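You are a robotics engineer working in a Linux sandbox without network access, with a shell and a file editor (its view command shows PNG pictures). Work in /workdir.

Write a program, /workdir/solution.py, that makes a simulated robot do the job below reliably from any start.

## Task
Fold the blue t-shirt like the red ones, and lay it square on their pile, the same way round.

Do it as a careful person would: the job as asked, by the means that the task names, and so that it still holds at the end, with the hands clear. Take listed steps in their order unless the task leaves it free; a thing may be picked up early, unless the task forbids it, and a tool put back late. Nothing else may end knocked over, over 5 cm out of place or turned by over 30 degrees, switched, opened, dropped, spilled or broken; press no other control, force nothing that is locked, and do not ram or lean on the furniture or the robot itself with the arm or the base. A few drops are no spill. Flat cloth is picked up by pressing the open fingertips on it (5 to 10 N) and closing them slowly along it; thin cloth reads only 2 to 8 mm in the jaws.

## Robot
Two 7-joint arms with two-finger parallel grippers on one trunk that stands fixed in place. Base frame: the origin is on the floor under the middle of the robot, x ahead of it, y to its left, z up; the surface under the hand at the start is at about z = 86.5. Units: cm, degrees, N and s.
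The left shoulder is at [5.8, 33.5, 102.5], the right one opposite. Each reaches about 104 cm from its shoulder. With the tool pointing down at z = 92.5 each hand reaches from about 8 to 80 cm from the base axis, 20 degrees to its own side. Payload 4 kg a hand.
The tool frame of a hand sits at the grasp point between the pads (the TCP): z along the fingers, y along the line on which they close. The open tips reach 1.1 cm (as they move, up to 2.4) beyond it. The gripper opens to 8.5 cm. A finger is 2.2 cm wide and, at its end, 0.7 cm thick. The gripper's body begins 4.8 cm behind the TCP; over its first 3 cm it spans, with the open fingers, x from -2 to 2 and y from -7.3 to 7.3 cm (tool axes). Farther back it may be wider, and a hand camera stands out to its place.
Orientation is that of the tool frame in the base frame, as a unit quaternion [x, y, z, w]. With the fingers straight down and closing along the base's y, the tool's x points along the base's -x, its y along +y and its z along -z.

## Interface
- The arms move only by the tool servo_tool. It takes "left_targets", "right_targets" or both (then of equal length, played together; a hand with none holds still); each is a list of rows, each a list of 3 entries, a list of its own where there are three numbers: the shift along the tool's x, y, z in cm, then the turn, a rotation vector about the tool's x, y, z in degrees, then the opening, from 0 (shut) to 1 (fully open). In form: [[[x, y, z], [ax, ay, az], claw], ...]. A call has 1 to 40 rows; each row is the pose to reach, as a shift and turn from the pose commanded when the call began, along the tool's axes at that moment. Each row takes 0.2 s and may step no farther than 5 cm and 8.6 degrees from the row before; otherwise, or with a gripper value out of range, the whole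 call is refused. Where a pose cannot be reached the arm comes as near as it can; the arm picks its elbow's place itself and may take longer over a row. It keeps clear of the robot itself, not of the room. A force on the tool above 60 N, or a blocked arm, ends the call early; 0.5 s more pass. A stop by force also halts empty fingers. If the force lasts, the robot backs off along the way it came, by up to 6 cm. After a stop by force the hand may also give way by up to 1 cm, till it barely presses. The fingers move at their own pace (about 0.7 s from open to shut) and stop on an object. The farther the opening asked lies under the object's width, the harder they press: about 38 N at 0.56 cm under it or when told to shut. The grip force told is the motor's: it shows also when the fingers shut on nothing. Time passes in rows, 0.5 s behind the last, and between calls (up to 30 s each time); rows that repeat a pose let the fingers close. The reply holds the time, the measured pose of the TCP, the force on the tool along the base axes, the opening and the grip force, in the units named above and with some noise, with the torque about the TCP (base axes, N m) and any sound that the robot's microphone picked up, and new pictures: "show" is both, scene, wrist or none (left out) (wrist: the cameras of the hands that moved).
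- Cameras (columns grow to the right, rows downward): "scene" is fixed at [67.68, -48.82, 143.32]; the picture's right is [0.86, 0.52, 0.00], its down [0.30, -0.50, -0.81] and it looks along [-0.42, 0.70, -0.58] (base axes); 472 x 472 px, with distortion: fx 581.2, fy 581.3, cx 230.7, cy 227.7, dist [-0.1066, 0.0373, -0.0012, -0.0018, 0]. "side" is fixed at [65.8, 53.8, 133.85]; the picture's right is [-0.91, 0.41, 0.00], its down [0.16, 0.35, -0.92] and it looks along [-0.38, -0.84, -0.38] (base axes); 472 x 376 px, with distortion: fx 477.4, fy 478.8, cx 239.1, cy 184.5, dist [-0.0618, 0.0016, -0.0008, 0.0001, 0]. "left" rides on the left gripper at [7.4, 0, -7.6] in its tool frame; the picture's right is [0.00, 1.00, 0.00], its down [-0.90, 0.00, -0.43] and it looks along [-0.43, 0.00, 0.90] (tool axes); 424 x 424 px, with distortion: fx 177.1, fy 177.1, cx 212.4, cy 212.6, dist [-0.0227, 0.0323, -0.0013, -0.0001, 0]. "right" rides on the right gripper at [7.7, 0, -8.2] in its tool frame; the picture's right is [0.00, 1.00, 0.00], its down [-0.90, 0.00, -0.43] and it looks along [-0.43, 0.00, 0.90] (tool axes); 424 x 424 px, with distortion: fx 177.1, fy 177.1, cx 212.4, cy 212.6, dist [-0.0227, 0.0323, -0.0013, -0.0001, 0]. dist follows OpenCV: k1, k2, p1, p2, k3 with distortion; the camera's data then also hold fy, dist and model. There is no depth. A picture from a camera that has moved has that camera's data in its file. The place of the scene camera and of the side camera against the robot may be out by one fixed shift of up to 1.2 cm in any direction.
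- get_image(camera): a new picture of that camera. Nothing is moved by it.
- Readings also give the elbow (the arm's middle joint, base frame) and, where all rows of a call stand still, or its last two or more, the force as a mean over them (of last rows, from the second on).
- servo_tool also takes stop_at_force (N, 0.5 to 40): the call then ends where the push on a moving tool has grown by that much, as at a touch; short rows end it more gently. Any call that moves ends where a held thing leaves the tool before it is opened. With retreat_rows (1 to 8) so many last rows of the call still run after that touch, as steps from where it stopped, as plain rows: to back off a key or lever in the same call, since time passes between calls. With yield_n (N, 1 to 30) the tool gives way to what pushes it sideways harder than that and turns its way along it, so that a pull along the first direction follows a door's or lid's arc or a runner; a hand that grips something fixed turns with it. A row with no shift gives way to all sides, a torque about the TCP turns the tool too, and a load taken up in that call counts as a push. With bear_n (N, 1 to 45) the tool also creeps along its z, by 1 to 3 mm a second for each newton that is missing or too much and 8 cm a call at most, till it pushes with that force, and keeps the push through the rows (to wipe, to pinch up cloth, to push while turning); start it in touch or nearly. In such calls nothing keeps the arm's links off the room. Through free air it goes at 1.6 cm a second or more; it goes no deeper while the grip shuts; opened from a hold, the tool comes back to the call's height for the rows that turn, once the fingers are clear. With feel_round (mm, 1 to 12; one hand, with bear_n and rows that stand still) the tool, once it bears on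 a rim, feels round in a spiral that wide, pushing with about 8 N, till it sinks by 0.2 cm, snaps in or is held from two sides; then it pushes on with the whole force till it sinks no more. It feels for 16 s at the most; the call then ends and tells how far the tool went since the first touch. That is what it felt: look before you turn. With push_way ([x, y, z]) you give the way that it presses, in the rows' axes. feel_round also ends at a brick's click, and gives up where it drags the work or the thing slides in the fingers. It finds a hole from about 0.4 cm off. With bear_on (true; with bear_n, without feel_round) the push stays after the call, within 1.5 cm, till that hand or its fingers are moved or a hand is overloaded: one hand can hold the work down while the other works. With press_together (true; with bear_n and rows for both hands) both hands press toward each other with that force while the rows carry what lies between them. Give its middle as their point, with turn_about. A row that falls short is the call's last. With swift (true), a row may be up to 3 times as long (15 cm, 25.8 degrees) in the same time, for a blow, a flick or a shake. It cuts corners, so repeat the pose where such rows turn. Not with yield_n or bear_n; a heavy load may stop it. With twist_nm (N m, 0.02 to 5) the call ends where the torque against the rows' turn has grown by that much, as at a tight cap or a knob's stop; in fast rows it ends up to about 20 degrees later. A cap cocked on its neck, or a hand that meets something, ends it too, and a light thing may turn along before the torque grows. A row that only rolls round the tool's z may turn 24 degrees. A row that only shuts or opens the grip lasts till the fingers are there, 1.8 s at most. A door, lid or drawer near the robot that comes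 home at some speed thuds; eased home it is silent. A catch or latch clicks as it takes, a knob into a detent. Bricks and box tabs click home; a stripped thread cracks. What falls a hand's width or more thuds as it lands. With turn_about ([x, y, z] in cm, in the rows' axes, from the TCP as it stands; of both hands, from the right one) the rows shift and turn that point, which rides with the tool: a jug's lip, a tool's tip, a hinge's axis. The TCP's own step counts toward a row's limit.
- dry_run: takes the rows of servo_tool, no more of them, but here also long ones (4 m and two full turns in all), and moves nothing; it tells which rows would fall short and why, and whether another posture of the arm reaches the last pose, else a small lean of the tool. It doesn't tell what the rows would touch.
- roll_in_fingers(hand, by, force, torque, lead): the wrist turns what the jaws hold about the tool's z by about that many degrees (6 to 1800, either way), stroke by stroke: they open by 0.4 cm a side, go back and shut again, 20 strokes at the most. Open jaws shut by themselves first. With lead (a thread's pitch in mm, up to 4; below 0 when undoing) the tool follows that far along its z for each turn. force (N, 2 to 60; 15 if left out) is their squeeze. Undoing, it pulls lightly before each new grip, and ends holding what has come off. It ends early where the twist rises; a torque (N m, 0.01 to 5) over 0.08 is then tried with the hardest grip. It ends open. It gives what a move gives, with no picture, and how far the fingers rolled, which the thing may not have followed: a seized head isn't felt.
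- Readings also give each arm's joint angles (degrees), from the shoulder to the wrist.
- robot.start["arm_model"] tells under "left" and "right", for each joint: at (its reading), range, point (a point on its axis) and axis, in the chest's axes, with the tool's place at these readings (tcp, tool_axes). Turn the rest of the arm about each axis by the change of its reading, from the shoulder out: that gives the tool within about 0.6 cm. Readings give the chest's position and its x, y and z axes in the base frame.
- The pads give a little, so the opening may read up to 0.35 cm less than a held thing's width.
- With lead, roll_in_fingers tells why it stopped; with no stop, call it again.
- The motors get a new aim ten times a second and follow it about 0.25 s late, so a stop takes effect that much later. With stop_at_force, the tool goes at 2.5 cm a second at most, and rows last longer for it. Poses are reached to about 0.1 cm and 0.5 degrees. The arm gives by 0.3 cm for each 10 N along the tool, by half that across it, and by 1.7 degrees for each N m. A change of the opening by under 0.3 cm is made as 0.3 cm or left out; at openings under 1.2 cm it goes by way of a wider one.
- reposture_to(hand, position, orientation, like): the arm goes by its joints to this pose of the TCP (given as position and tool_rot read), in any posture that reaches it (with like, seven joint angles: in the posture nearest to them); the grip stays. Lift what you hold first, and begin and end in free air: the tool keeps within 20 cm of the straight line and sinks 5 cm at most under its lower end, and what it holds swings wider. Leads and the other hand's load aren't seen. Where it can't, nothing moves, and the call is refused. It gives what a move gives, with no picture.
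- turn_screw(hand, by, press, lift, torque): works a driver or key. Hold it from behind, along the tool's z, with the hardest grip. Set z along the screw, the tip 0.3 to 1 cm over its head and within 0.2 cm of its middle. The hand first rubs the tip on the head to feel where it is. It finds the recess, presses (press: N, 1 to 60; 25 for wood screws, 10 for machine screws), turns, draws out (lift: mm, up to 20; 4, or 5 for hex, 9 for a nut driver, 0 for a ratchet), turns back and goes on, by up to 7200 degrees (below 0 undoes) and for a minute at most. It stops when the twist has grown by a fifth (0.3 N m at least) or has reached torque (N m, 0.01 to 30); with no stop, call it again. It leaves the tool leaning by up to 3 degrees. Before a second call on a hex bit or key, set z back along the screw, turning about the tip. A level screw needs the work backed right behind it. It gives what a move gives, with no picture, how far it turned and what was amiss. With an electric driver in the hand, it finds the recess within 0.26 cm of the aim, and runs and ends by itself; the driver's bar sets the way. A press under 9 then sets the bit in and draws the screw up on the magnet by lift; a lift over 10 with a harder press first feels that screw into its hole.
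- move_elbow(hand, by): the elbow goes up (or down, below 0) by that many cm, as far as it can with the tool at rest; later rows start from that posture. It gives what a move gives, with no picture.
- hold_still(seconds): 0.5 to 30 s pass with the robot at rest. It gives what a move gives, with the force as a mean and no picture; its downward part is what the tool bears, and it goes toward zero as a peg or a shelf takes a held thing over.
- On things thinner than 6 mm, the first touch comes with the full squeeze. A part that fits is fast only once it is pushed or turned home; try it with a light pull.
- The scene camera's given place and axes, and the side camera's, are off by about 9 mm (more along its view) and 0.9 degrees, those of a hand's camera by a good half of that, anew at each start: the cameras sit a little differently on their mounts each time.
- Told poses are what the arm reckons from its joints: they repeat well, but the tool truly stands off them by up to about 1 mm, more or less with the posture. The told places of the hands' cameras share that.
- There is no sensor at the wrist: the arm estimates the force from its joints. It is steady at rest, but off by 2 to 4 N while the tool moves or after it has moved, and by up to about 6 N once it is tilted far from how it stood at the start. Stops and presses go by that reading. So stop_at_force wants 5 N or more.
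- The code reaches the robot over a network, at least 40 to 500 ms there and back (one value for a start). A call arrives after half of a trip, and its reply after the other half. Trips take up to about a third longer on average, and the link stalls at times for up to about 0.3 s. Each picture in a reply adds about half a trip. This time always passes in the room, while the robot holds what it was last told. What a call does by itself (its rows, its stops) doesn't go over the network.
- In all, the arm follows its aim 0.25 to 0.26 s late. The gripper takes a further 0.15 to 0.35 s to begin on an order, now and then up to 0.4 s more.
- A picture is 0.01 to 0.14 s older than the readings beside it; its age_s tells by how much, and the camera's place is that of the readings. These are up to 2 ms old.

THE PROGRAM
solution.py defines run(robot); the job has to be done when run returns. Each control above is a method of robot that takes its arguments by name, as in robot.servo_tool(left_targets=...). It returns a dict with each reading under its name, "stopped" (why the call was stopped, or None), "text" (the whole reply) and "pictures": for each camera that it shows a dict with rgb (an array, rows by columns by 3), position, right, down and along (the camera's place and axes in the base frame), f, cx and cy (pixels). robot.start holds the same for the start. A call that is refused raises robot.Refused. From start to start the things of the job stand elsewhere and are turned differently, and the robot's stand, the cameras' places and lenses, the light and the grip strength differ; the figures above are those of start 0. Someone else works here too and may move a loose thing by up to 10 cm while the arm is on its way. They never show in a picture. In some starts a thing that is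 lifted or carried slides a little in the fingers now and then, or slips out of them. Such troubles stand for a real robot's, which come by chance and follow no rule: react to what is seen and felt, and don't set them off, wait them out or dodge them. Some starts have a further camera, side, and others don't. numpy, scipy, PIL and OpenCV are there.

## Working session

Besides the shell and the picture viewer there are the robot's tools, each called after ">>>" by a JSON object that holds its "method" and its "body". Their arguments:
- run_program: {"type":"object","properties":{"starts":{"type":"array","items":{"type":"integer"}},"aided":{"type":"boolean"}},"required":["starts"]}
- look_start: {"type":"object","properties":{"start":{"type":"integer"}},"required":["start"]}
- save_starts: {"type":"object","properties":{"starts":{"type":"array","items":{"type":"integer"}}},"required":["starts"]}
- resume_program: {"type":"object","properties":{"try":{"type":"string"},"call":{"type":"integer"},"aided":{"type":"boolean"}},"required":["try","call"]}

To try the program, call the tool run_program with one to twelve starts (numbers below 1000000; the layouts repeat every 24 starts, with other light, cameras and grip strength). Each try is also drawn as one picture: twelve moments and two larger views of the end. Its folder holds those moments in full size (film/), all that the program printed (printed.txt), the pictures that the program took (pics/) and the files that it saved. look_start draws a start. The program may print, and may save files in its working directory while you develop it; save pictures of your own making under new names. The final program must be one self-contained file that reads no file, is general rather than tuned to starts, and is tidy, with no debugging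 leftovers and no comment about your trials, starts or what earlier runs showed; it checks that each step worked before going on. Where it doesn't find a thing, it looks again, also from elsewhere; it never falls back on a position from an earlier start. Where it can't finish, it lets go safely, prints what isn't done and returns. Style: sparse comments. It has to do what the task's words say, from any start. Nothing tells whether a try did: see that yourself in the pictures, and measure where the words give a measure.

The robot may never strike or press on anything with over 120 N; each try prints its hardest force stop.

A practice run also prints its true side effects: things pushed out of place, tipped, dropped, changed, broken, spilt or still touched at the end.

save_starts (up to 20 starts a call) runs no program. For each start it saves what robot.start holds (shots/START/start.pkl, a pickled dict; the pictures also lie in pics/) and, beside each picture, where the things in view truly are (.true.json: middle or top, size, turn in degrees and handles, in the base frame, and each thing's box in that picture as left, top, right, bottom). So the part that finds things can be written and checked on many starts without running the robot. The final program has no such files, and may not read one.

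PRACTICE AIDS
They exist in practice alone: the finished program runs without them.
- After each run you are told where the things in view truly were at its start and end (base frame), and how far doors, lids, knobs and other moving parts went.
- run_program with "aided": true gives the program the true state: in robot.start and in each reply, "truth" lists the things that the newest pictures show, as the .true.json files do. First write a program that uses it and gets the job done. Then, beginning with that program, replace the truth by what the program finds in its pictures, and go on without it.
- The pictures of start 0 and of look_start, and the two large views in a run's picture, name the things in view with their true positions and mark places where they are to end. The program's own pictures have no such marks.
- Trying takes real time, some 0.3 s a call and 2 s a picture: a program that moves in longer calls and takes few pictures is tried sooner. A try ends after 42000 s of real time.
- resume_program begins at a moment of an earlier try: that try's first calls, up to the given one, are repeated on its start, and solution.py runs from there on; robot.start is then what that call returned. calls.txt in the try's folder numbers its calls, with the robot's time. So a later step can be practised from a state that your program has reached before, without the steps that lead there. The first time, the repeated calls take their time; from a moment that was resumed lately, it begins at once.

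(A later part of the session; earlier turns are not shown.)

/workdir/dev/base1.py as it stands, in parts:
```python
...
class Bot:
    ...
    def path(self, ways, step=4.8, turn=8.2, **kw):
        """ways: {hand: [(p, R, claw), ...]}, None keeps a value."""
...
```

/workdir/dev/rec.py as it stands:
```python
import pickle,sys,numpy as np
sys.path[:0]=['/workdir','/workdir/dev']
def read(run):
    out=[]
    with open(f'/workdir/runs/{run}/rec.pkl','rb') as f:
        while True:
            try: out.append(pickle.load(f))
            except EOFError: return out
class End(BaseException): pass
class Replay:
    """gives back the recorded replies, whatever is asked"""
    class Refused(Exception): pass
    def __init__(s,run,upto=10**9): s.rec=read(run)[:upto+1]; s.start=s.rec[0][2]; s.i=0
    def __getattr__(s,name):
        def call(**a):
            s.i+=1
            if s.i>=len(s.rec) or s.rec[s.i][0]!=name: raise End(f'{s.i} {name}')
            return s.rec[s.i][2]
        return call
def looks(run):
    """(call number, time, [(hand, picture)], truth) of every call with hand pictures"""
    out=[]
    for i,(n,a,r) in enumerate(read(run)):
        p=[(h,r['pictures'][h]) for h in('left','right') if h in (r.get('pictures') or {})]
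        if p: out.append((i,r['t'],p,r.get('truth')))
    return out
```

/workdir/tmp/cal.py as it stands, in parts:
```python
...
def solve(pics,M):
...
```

View /workdir/tmp/a.png

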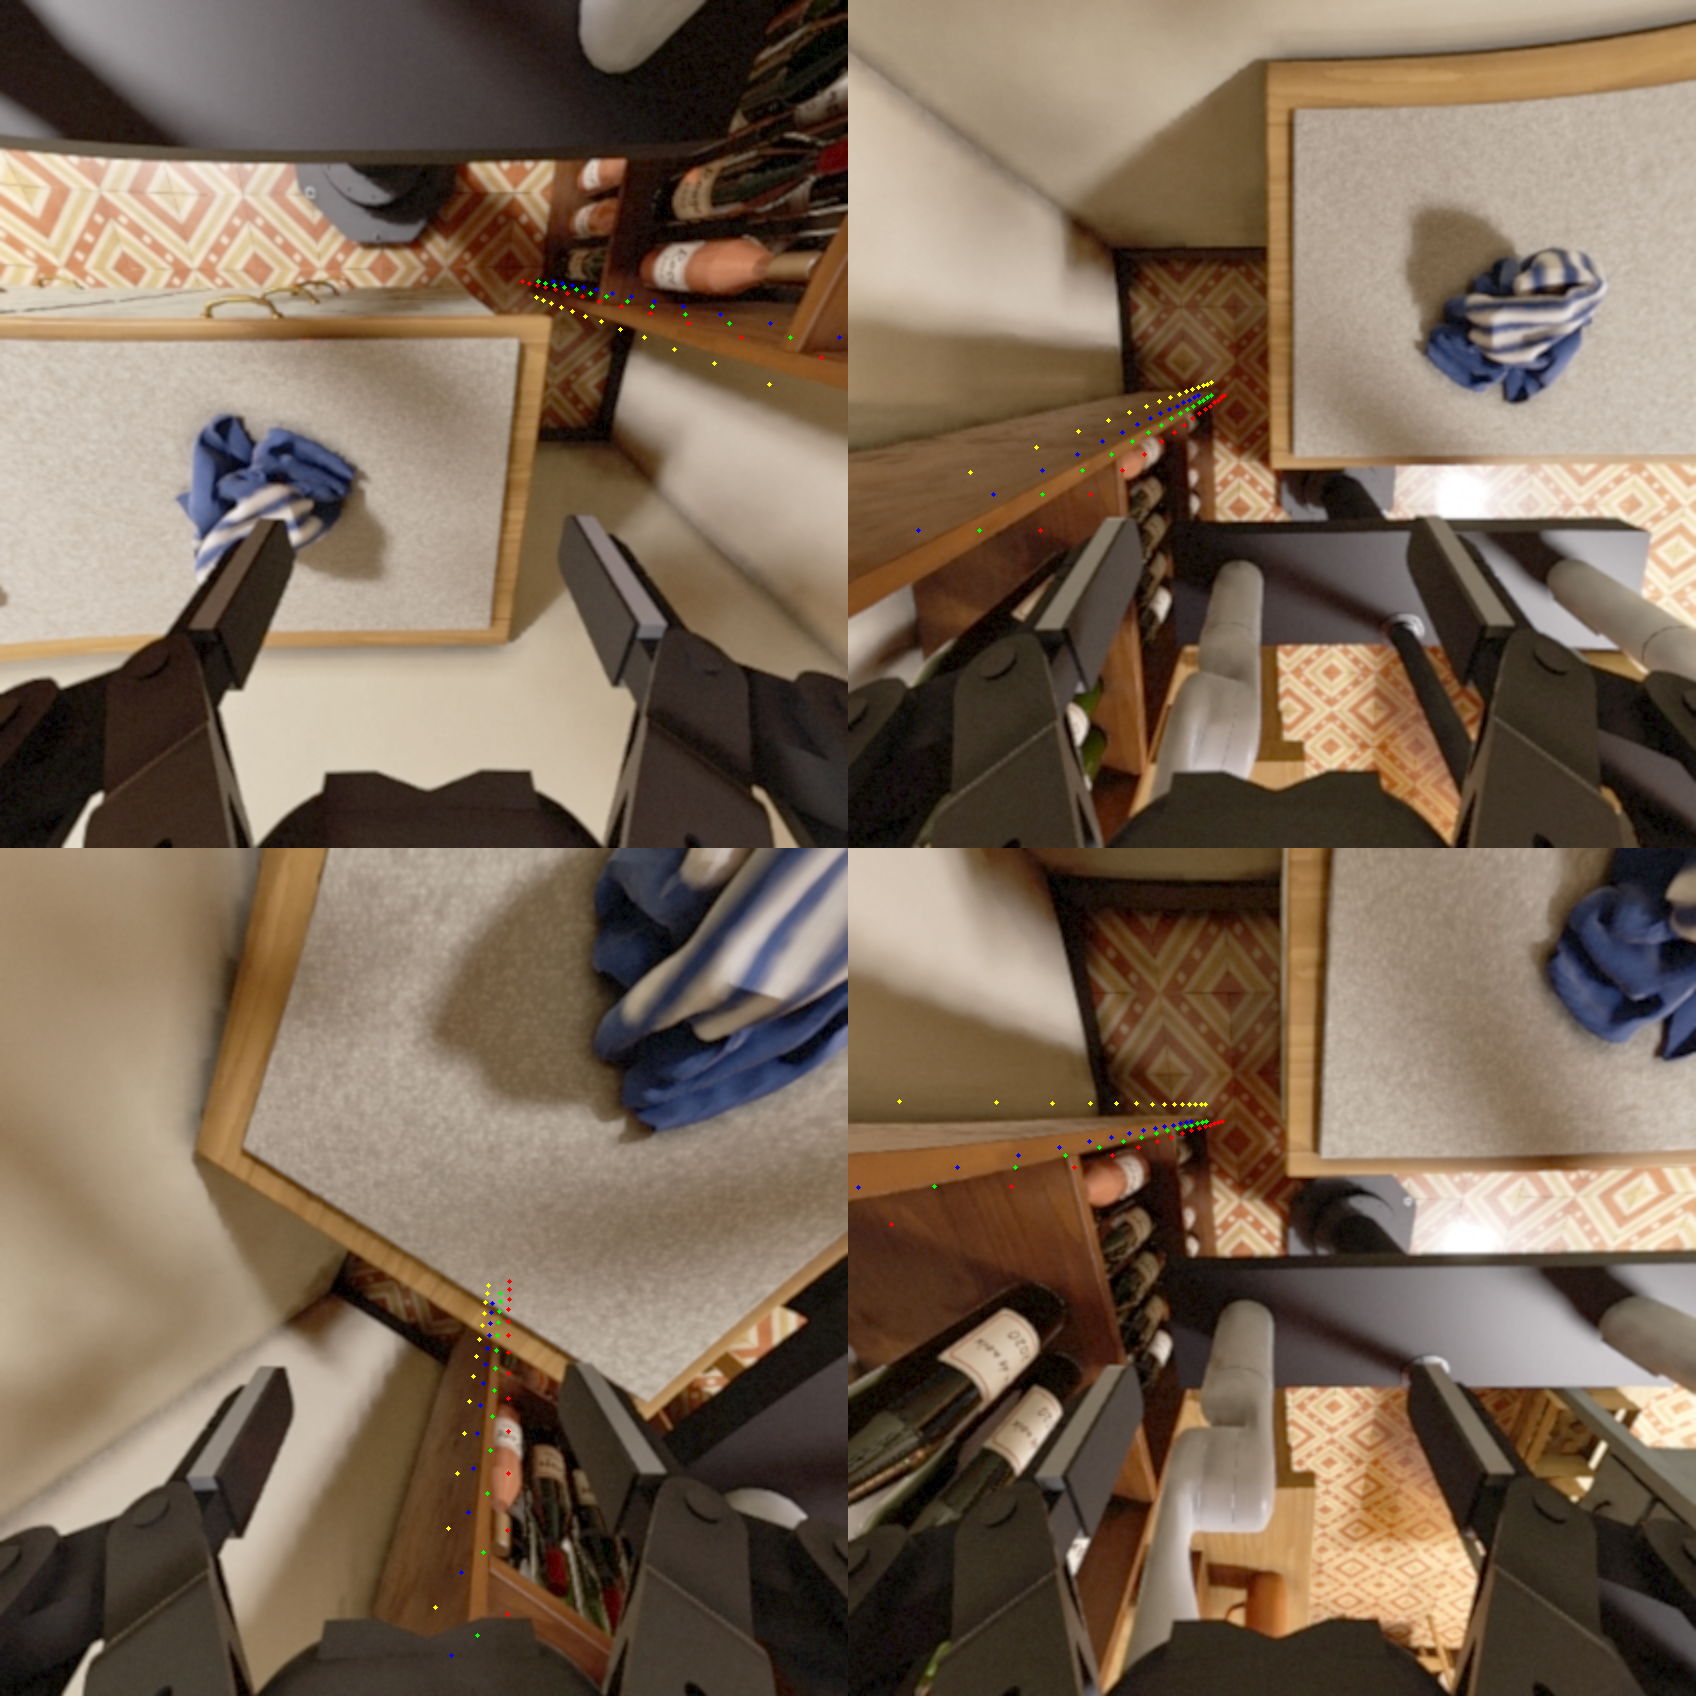

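```bash
cd /workdir; cat > tmp/ikfit.py <<'E'
import sys;sys.path[:0]=['/workdir/dev']
import rec,kin,numpy as np
from scipy.spatial.transform import Rotation as Rot
D=[]
for run in ('011_start24','011_start27','011_start22','011_start10'):
    R=rec.read(run);s=R[0][2];arm={h:kin.Arm(s['arm_model'][h],np.array(s['chest position'])) for h in('left','right')}
    for i in range(1,len(R)):
        n,a,r=R[i]
        if n!='servo_tool' or r['stopped'] or 'short' in r['text']: continue
        for h in arm:
            t=a.get(h+'_targets')
            if t: D.append((run,i,h,arm[h],np.array(R[i-1][2][h+'_joint angles']),t,np.array(r[h+'_joint angles'])))
def jac(A,q):
    t,Q,P,X=A.fk(q);return t,Q,np.vstack([np.cross(X,t-P).T,20*X.T]),P,X
out=[]
for run,i,h,A,q0,rows,q1 in D[::2]:
    p0,R0=A.fk(q0)[:2];q=q0.copy();N=np.zeros(7);qs=[]
    for row in rows:
        p,Rr=p0+R0@row[0],R0@Rot.from_rotvec(row[1],degrees=True).as_matrix()
        for k in range(3):
            t,Q,J,P,X=jac(A,q);e=np.r_[p-t,20*Rot.from_matrix(Rr@Q.T).as_rotvec()]
            q=q+np.degrees(J.T@np.linalg.solve(J@J.T+0.05*np.eye(6),e))*(0.5 if k==0 else 1)
    n=np.linalg.svd(J)[2][-1];n*=np.sign(n[2])
    out.append((run[4:],i,h[0],len(rows),q0.round().astype(int).tolist(),q1.round().astype(int).tolist(),int(q[2]),round(float((q1-q)@n),1),n.round(1).tolist()))
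for o in out[:75]: print(*o)
E
python3 tmp/ikfit.py
```

```text
start24 3 l 4 [21, 7, 4, 70, 0, 103, 1] [19, 3, 7, 60, 3, 102, -12] 7 -0.4 [0.7, -0.0, 0.7, 0.0, -0.0, -0.0, 0.0]
start24 4 l 10 [19, 3, 7, 60, 3, 102, -12] [24, 19, 8, 65, 2, 82, -87] 12 -5.4 [0.5, 0.0, 0.8, 0.0, -0.3, -0.0, 0.2]
start24 5 l 17 [24, 19, 8, 65, 2, 82, -87] [9, 20, -15, 75, 11, 72, 36] -14 0.3 [0.5, -0.1, 0.8, 0.0, -0.3, -0.0, 0.2]
start24 6 l 9 [9, 20, -15, 75, 11, 72, 36] [4, -6, -6, 86, 0, 100, -10] -5 0.1 [0.8, -0.0, 0.6, 0.0, 0.1, -0.0, -0.1]
start24 7 l 3 [4, -6, -6, 86, 0, 100, -10] [4, -6, -5, 86, -1, 100, -10] -5 -0.0 [0.8, -0.0, 0.6, 0.0, 0.1, -0.0, -0.1]
start24 8 l 11 [4, -6, -5, 86, -1, 100, -10] [24, 10, -22, 58, 15, 101, -41] -22 0.2 [0.6, -0.1, 0.8, 0.0, -0.2, -0.0, 0.1]
start24 9 l 10 [24, 10, -22, 58, 15, 101, -41] [-5, -6, 6, 86, 1, 100, 11] 5 0.5 [0.8, -0.0, 0.6, 0.0, 0.1, 0.0, -0.1]
start24 10 r 12 [18, 35, -4, 83, 3, 63, -32] [18, 37, -4, 84, 3, 59, -32] -4 0.1 [0.4, -0.0, 0.7, 0.0, -0.5, -0.0, 0.4]
start24 12 r 9 [44, 60, -4, 37, 4, 73, -46] [45, 50, -4, 40, 4, 70, -48] -4 0.4 [0.2, -0.0, 0.7, 0.0, -0.6, -0.0, 0.2]
start24 13 r 12 [45, 50, -4, 40, 4, 70, -48] [30, 2, 1, 67, 7, 98, -28] 0 0.0 [0.7, -0.0, 0.7, 0.0, -0.0, -0.0, 0.0]
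start24 14 r 11 [30, 2, 1, 67, 7, 98, -28] [18, 33, 6, 86, -3, 61, -31] 6 -1.3 [0.4, 0.0, 0.7, 0.0, -0.4, 0.0, 0.4]
start24 15 r 12 [18, 33, 6, 86, -3, 61, -31] [18, 35, 6, 88, -4, 57, -31] 5 0.1 [0.4, 0.0, 0.7, 0.0, -0.5, 0.0, 0.4]
start24 16 r 20 [18, 35, 6, 88, -4, 57, -31] [16, 18, 4, 116, -2, 46, -25] 4 -0.9 [0.6, -0.0, 0.7, 0.0, -0.3, 0.0, 0.3]
start24 17 r 9 [16, 18, 4, 116, -2, 46, -25] [14, 5, 5, 107, 0, 68, -23] 4 -0.3 [0.7, -0.0, 0.7, 0.0, -0.1, 0.0, 0.1]
start24 18 r 7 [14, 5, 5, 107, 0, 68, -23] [24, 3, -5, 66, 8, 98, -27] -4 -0.8 [0.7, -0.0, 0.7, 0.0, -0.0, -0.0, 0.0]
start24 19 r 12 [24, 3, -5, 66, 8, 98, -27] [13, 55, -7, 43, 5, 82, 23] -6 -0.0 [0.2, -0.0, 0.7, 0.0, -0.6, -0.0, 0.3]
start24 20 r 12 [13, 55, -7, 43, 5, 82, 23] [13, 56, -7, 45, 6, 79, 23] -6 -0.0 [0.2, -0.0, 0.7, 0.0, -0.6, -0.0, 0.3]
start24 21 r 31 [13, 56, -7, 45, 6, 79, 23] [11, 59, -8, 38, 10, 76, 27] -8 0.5 [0.2, -0.0, 0.7, 0.0, -0.6, -0.0, 0.2]
start24 22 r 9 [11, 59, -8, 38, 10, 76, 27] [9, 50, -8, 37, 10, 76, 29] -8 0.3 [0.2, -0.0, 0.7, 0.0, -0.6, -0.0, 0.2]
start24 23 r 11 [9, 50, -8, 37, 10, 76, 29] [22, 2, -7, 67, 7, 97, -27] -6 -0.5 [0.7, -0.0, 0.7, 0.0, -0.1, -0.0, 0.0]
start24 24 r 13 [22, 2, -7, 67, 7, 97, -27] [8, -7, 11, 87, 2, 100, 3] 11 -0.5 [0.8, -0.0, 0.6, 0.0, 0.1, 0.0, -0.1]
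start24 26 l 7 [14, 61, -23, 39, 26, 72, -31] [30, 62, -14, 37, 38, 69, -47] -13 -1.8 [0.2, -0.1, 0.7, 0.0, -0.7, -0.1, 0.2]
start24 28 l 16 [32, 54, -14, 36, 37, 70, -46] [-7, -6, -15, 86, -2, 100, -8] -15 0.6 [0.8, 0.0, 0.6, 0.0, 0.1, -0.0, -0.1]
start24 29 r 12 [14, 58, 5, 37, -4, 75, -8] [14, 59, 6, 39, -3, 73, -9] 5 -0.1 [0.2, -0.0, 0.7, 0.0, -0.6, 0.0, 0.2]
start24 31 r 9 [36, 62, 20, 39, 12, 70, -30] [39, 54, 21, 37, 14, 73, -29] 20 -0.3 [0.2, 0.0, 0.7, 0.0, -0.6, -0.1, 0.2]
start24 32 r 11 [39, 54, 21, 37, 14, 73, -29] [45, 2, 18, 67, 6, 97, -26] 16 1.3 [0.7, -0.0, 0.7, 0.0, -0.0, -0.0, 0.0]
start24 33 r 9 [45, 2, 18, 67, 6, 97, -26] [33, -9, 39, 86, 6, 100, 7] 38 1.9 [0.8, -0.1, 0.6, 0.0, 0.1, 0.0, -0.2]
start24 35 l 10 [6, 34, -29, 96, 18, 56, -40] [46, 62, -16, 39, 30, 104, -55] -17 2.1 [0.2, -0.1, 0.7, 0.0, -0.6, -0.1, 0.2]
start24 37 l 13 [48, 52, -18, 35, 32, 107, -54] [0, -6, -8, 86, -1, 100, -7] -9 2.2 [0.8, -0.0, 0.6, 0.0, 0.1, -0.0, -0.1]
start24 38 r 12 [34, 29, 31, 98, -17, 58, 6] [33, 31, 30, 99, -18, 55, 8] 29 -0.6 [0.4, 0.1, 0.7, 0.0, -0.4, 0.1, 0.4]
start24 40 r 9 [62, 52, 37, 68, -3, 83, -28] [60, 49, 39, 50, -1, 104, -25] 38 0.6 [0.3, 0.1, 0.8, 0.0, -0.5, 0.0, 0.3]
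start24 41 r 8 [60, 49, 39, 50, -1, 104, -25] [66, 2, 40, 68, 5, 97, -24] 43 -4.1 [0.7, -0.0, 0.7, 0.0, -0.0, -0.0, 0.0]
start24 42 r 13 [66, 2, 40, 68, 5, 97, -24] [29, 60, 37, 38, -30, 73, -5] 35 2.1 [0.2, 0.1, 0.7, 0.0, -0.6, 0.1, 0.2]
start24 43 r 12 [29, 60, 37, 38, -30, 73, -5] [29, 61, 36, 40, -30, 70, -5] 36 -0.7 [0.2, 0.1, 0.7, 0.0, -0.7, 0.1, 0.2]
start24 44 r 18 [29, 61, 36, 40, -30, 70, -5] [95, 20, 65, 133, -9, 13, -25] 64 2.1 [0.2, 0.1, 0.3, 0.0, -0.7, 0.0, 0.7]
start24 45 r 9 [95, 20, 65, 133, -9, 13, -25] [146, 16, 118, 121, -1, 39, -28] 117 -1.3 [0.4, -0.3, 0.2, -0.0, 0.6, -0.0, -0.6]
start24 46 r 12 [146, 16, 118, 121, -1, 39, -28] [118, -18, 148, 76, 0, 74, 32] 177 -38.2 [0.5, -0.0, 0.8, -0.0, -0.3, 0.0, 0.2]
start24 47 r 3 [118, -18, 148, 76, 0, 74, 32] [142, -41, 144, 38, 28, 102, 17] 152 -10.5 [0.2, 0.1, 0.8, -0.0, -0.5, -0.1, 0.2]
start24 48 r 11 [142, -41, 144, 38, 28, 102, 17] [152, -3, 122, 68, 10, 98, -28] 126 -6.6 [0.7, 0.0, 0.7, -0.0, -0.0, -0.0, 0.1]
start24 50 r 5 [155, -41, 120, 88, 21, 62, 54] [154, -39, 118, 84, 20, 67, 54] 118 -1.0 [0.2, 0.3, 0.6, -0.0, -0.5, -0.1, 0.4]
start24 51 r 12 [154, -39, 118, 84, 20, 67, 54] [146, -2, 117, 69, 9, 97, -26] 121 -6.9 [0.7, 0.0, 0.7, -0.0, -0.0, -0.0, 0.1]
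start24 52 r 16 [146, -2, 117, 69, 9, 97, -26] [173, -33, 117, 109, 34, 59, 29] 117 -0.2 [0.3, 0.3, 0.6, -0.0, -0.4, -0.2, 0.5]
start24 56 l 23 [12, -7, 19, 86, 2, 100, 8] [34, 9, -7, 59, 11, 100, -38] -6 -1.0 [0.6, -0.0, 0.8, 0.0, -0.2, -0.0, 0.1]
start24 58 l 5 [16, -5, 7, 81, 1, 99, -9] [16, -5, 7, 81, 1, 99, -9] 6 -0.0 [0.8, -0.0, 0.6, 0.0, 0.1, 0.0, -0.1]
start24 59 l 6 [16, -5, 7, 81, 1, 99, -9] [33, 9, -9, 59, 12, 101, -39] -8 -0.3 [0.6, -0.0, 0.8, 0.0, -0.2, -0.0, 0.1]
start24 60 l 11 [33, 9, -9, 59, 12, 101, -39] [8, -7, 16, 87, 2, 100, 8] 16 -1.1 [0.8, -0.0, 0.6, 0.0, 0.1, 0.0, -0.1]
start24 61 r 12 [162, -63, 102, 69, 61, 90, -19] [162, -65, 103, 70, 62, 87, -20] 103 -0.0 [0.1, 0.3, 0.6, -0.0, -0.5, -0.4, 0.2]
start24 64 r 8 [175, -46, 92, 57, 57, 97, -57] [140, -22, 75, 68, 36, 107, -51] 69 13.9 [-0.4, 0.4, 0.4, 0.0, -0.5, -0.4, 0.4]
start24 65 r 10 [140, -22, 75, 68, 36, 107, -51] [165, -45, 115, 93, 43, 70, -104] 115 -1.0 [0.2, 0.3, 0.6, -0.0, -0.5, -0.3, 0.4]
start24 68 l 5 [10, -7, 18, 86, 2, 100, 8] [10, -7, 18, 86, 2, 100, 8] 17 -0.0 [0.8, -0.0, 0.6, 0.0, 0.1, 0.0, -0.1]
start24 69 l 8 [10, -7, 18, 86, 2, 100, 8] [32, 9, -10, 59, 12, 100, -38] -9 -1.1 [0.6, -0.0, 0.8, 0.0, -0.2, -0.0, 0.1]
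start24 70 l 11 [32, 9, -10, 59, 12, 100, -38] [7, -7, 15, 87, 2, 100, 8] 15 -0.7 [0.8, -0.0, 0.6, 0.0, 0.1, 0.0, -0.1]
start24 71 r 12 [159, -61, 103, 73, 59, 88, -31] [159, -63, 103, 74, 60, 86, -31] 103 0.0 [0.1, 0.3, 0.6, -0.0, -0.5, -0.4, 0.2]
start24 74 r 8 [176, -46, 92, 58, 58, 96, -58] [140, -22, 74, 68, 36, 107, -52] 68 13.5 [-0.4, 0.4, 0.4, 0.0, -0.5, -0.4, 0.4]
start24 76 r 5 [175, -48, 89, 65, 57, 104, -60] [175, -48, 89, 65, 57, 104, -60] 88 0.0 [-0.0, 0.3, 0.6, 0.0, -0.5, -0.4, 0.3]
start24 77 r 6 [175, -48, 89, 65, 57, 104, -60] [140, -20, 77, 68, 34, 106, -50] 66 25.0 [-0.4, 0.4, 0.4, 0.0, -0.5, -0.4, 0.4]
start24 78 r 10 [140, -20, 77, 68, 34, 106, -50] [175, -49, 117, 84, 44, 74, -116] 122 -8.0 [0.2, 0.3, 0.6, -0.0, -0.5, -0.3, 0.4]
start24 82 l 8 [3, -7, 12, 86, 1, 100, 10] [32, 10, -10, 59, 12, 101, -39] -15 6.3 [0.6, -0.0, 0.8, 0.0, -0.2, -0.0, 0.1]
start24 84 l 5 [9, -7, 11, 85, 1, 100, 2] [9, -7, 11, 85, 1, 100, 2] 10 0.0 [0.8, -0.0, 0.6, 0.0, 0.1, 0.0, -0.1]
start24 85 l 7 [9, -7, 11, 85, 1, 100, 2] [30, 9, -12, 59, 12, 101, -39] -12 -0.1 [0.6, -0.0, 0.8, 0.0, -0.2, -0.0, 0.1]
start24 86 l 11 [30, 9, -12, 59, 12, 101, -39] [4, -7, 13, 86, 2, 100, 9] 13 -1.1 [0.8, -0.0, 0.6, 0.0, 0.1, 0.0, -0.1]
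start24 87 r 12 [172, -66, 101, 62, 63, 92, -12] [172, -67, 102, 64, 64, 90, -13] 101 0.1 [0.1, 0.3, 0.6, -0.0, -0.6, -0.4, 0.2]
start24 90 r 8 [175, -60, 89, 51, 69, 106, -39] [141, -22, 75, 68, 36, 107, -52] 64 25.3 [-0.4, 0.4, 0.4, 0.0, -0.5, -0.4, 0.4]
start24 91 r 11 [141, -22, 75, 68, 36, 107, -52] [164, -62, 104, 66, 59, 89, -37] 104 0.1 [0.1, 0.3, 0.6, -0.0, -0.5, -0.4, 0.2]
start24 95 l 5 [3, -6, 12, 86, 1, 100, 10] [3, -6, 12, 86, 1, 100, 10] 11 -0.0 [0.8, -0.0, 0.6, 0.0, 0.1, 0.0, -0.1]
start27 3 l 4 [17, 7, -1, 70, 0, 103, 1] [15, 3, 2, 60, 3, 103, -12] 2 -0.3 [0.7, -0.0, 0.7, 0.0, -0.1, -0.0, 0.0]
start27 4 l 10 [15, 3, 2, 60, 3, 103, -12] [20, 10, 5, 77, 3, 78, -86] 5 -0.7 [0.6, -0.0, 0.8, 0.0, -0.2, -0.0, 0.1]
start27 5 l 17 [20, 10, 5, 77, 3, 78, -86] [8, 11, -11, 87, 7, 68, 41] -10 -0.3 [0.6, -0.0, 0.8, 0.0, -0.2, -0.0, 0.2]
start27 6 l 9 [8, 11, -11, 87, 7, 68, 41] [5, -6, -5, 86, 0, 100, -10] -4 0.3 [0.8, -0.0, 0.6, 0.0, 0.1, -0.0, -0.1]
start27 7 l 4 [5, -6, -5, 86, 0, 100, -10] [5, -6, -5, 86, 0, 100, -10] -4 0.0 [0.8, -0.0, 0.6, 0.0, 0.1, -0.0, -0.1]
start27 8 l 11 [5, -6, -5, 86, 0, 100, -10] [18, 1, -22, 68, 10, 100, -38] -22 0.1 [0.7, -0.0, 0.7, 0.0, -0.0, -0.0, 0.0]
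start27 9 l 11 [18, 1, -22, 68, 10, 100, -38] [-5, -5, 15, 85, 1, 100, 20] 14 0.3 [0.7, -0.0, 0.7, 0.0, 0.1, 0.0, -0.1]
start27 10 r 12 [24, 40, -13, 74, 9, 67, -21] [24, 42, -13, 76, 10, 64, -21] -12 0.2 [0.4, -0.1, 0.7, 0.0, -0.5, -0.1, 0.4]
start27 12 r 9 [49, 59, -6, 40, 7, 71, -53] [47, 51, -9, 36, 4, 73, -52] -9 0.6 [0.2, -0.0, 0.7, 0.0, -0.6, -0.0, 0.2]
start27 13 r 12 [47, 51, -9, 36, 4, 73, -52] [33, 0, -7, 70, 10, 98, -37] -4 -2.7 [0.7, -0.0, 0.7, 0.0, -0.0, -0.0, 0.0]
```

```bash
cd /workdir; cut -c1-120 runs/011_start10/printed.txt | head -24; cut -c1-120 runs/011_start22/printed.txt; C=8 S=1.0 FLOW=1 python3 dev/see.py tmp/a.png 011_start10:33:125 011_start22:33
```

```text
  32.2 s  mat 29.6 to 75.5, left 77.8; pile [46.6 -3.8] size [21.5 18.1] top 90.0 at 0.0
  35.9 s  area 280, hem error 427, top error 690, face down, collar at 0 degrees
  35.9 s  hanging it from a corner
  58.4 s  area 480, hem error 303, top error 630, face down, collar at 146 degrees
  58.4 s  stretching it between its ends
  77.5 s  area 970, hem error 239, top error 395, face up, collar at -105 degrees
  77.5 s  laying it out by the sleeves
 100.9 s  area 1214, hem error 57, top error 223, face up, collar at 1 degrees
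 100.9 s  laying it out by the hem
 124.0 s  area 1181, hem error 24, top error 238, face down, collar at 178 degrees
 124.0 s  laying it out by the hem
 145.6 s  area 1227, hem error 25, top error 182, face down, collar at -180 degrees
 145.6 s  laying it out by the hem
 166.3 s  area 1238, hem error 26, top error 191, face down, collar at -178 degrees
 166.3 s  laying it out by the hem
 187.2 s  area 1207, hem error 43, top error 161, face down, collar at -178 degrees
 187.2 s  reaches out to -20.8 and 19.3 cm
 215.1 s  the sides would not fold in
 220.4 s  area 1036, hem error 98, top error 320, face down, collar at -33 degrees
 220.4 s  hanging it from a corner
 241.4 s  area 663, hem error 113, top error 626, face down, collar at -149 degrees
 241.4 s  stretching it between its ends
 260.4 s  area 1290, hem error 76, top error 133, face up, collar at -178 degrees
 260.4 s  hanging it from a corner
  30.3 s  mat 39.8 to 85.8, left 67.9; pile [ 54.2 -13.9] size [21.5 18. ] top 90.1 at 2.2
  33.2 s  area 215, hem error 461, top error 693, face down, collar at -0 degrees
  33.2 s  hanging it from a corner
  52.8 s  area 505, hem error 298, top error 575, face down, collar at 135 degrees
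  52.8 s  stretching it between its ends
  75.8 s  area 1113, hem error 83, top error 282, face down, collar at 177 degrees
  75.8 s  laying it out by the hem
  95.5 s  area 1178, hem error 77, top error 167, face down, collar at 180 degrees
  95.5 s  laying it out by the hem
 116.9 s  area 1178, hem error 82, top error 188, face down, collar at -172 degrees
 116.9 s  laying it out by the hem
 139.2 s  area 1168, hem error 92, top error 195, face down, collar at -167 degrees
 139.2 s  laying it out by the hem
 161.0 s  area 1148, hem error 94, top error 216, face down, collar at -166 degrees
 161.0 s  laying it out by the hem
 181.5 s  area 1145, hem error 88, top error 214, face down, collar at -176 degrees
 181.5 s  laying it out by the hem
 201.5 s  area 1114, hem error 86, top error 248, face down, collar at -175 degrees
 201.5 s  laying it out by the hem
 222.6 s  area 1117, hem error 83, top error 267, face down, collar at -90 degrees
 222.6 s  hanging it from a corner
 243.6 s  area 447, hem error 352, top error 577, face down, collar at 35 degrees
 243.6 s  stretching it between its ends
 261.2 s  area 690, hem error 325, top error 473, face up, collar at 117 degrees
 261.2 s  hanging it from a corner
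 281.8 s  area 571, hem error 242, top error 592, face down, collar at -143 degrees
 281.8 s  stretching it between its ends
 301.1 s  area 986, hem error 122, top error 322, face down, collar at -107 degrees
 301.1 s  laying it out by the sleeves
 321.5 s  area 1349, hem error 45, top error 86, face down, collar at -9 degrees
 321.5 s  hanging it from a corner
Not done: the blue t-shirt is not folded on the pile; the blue t-shirt would not lie open.
```

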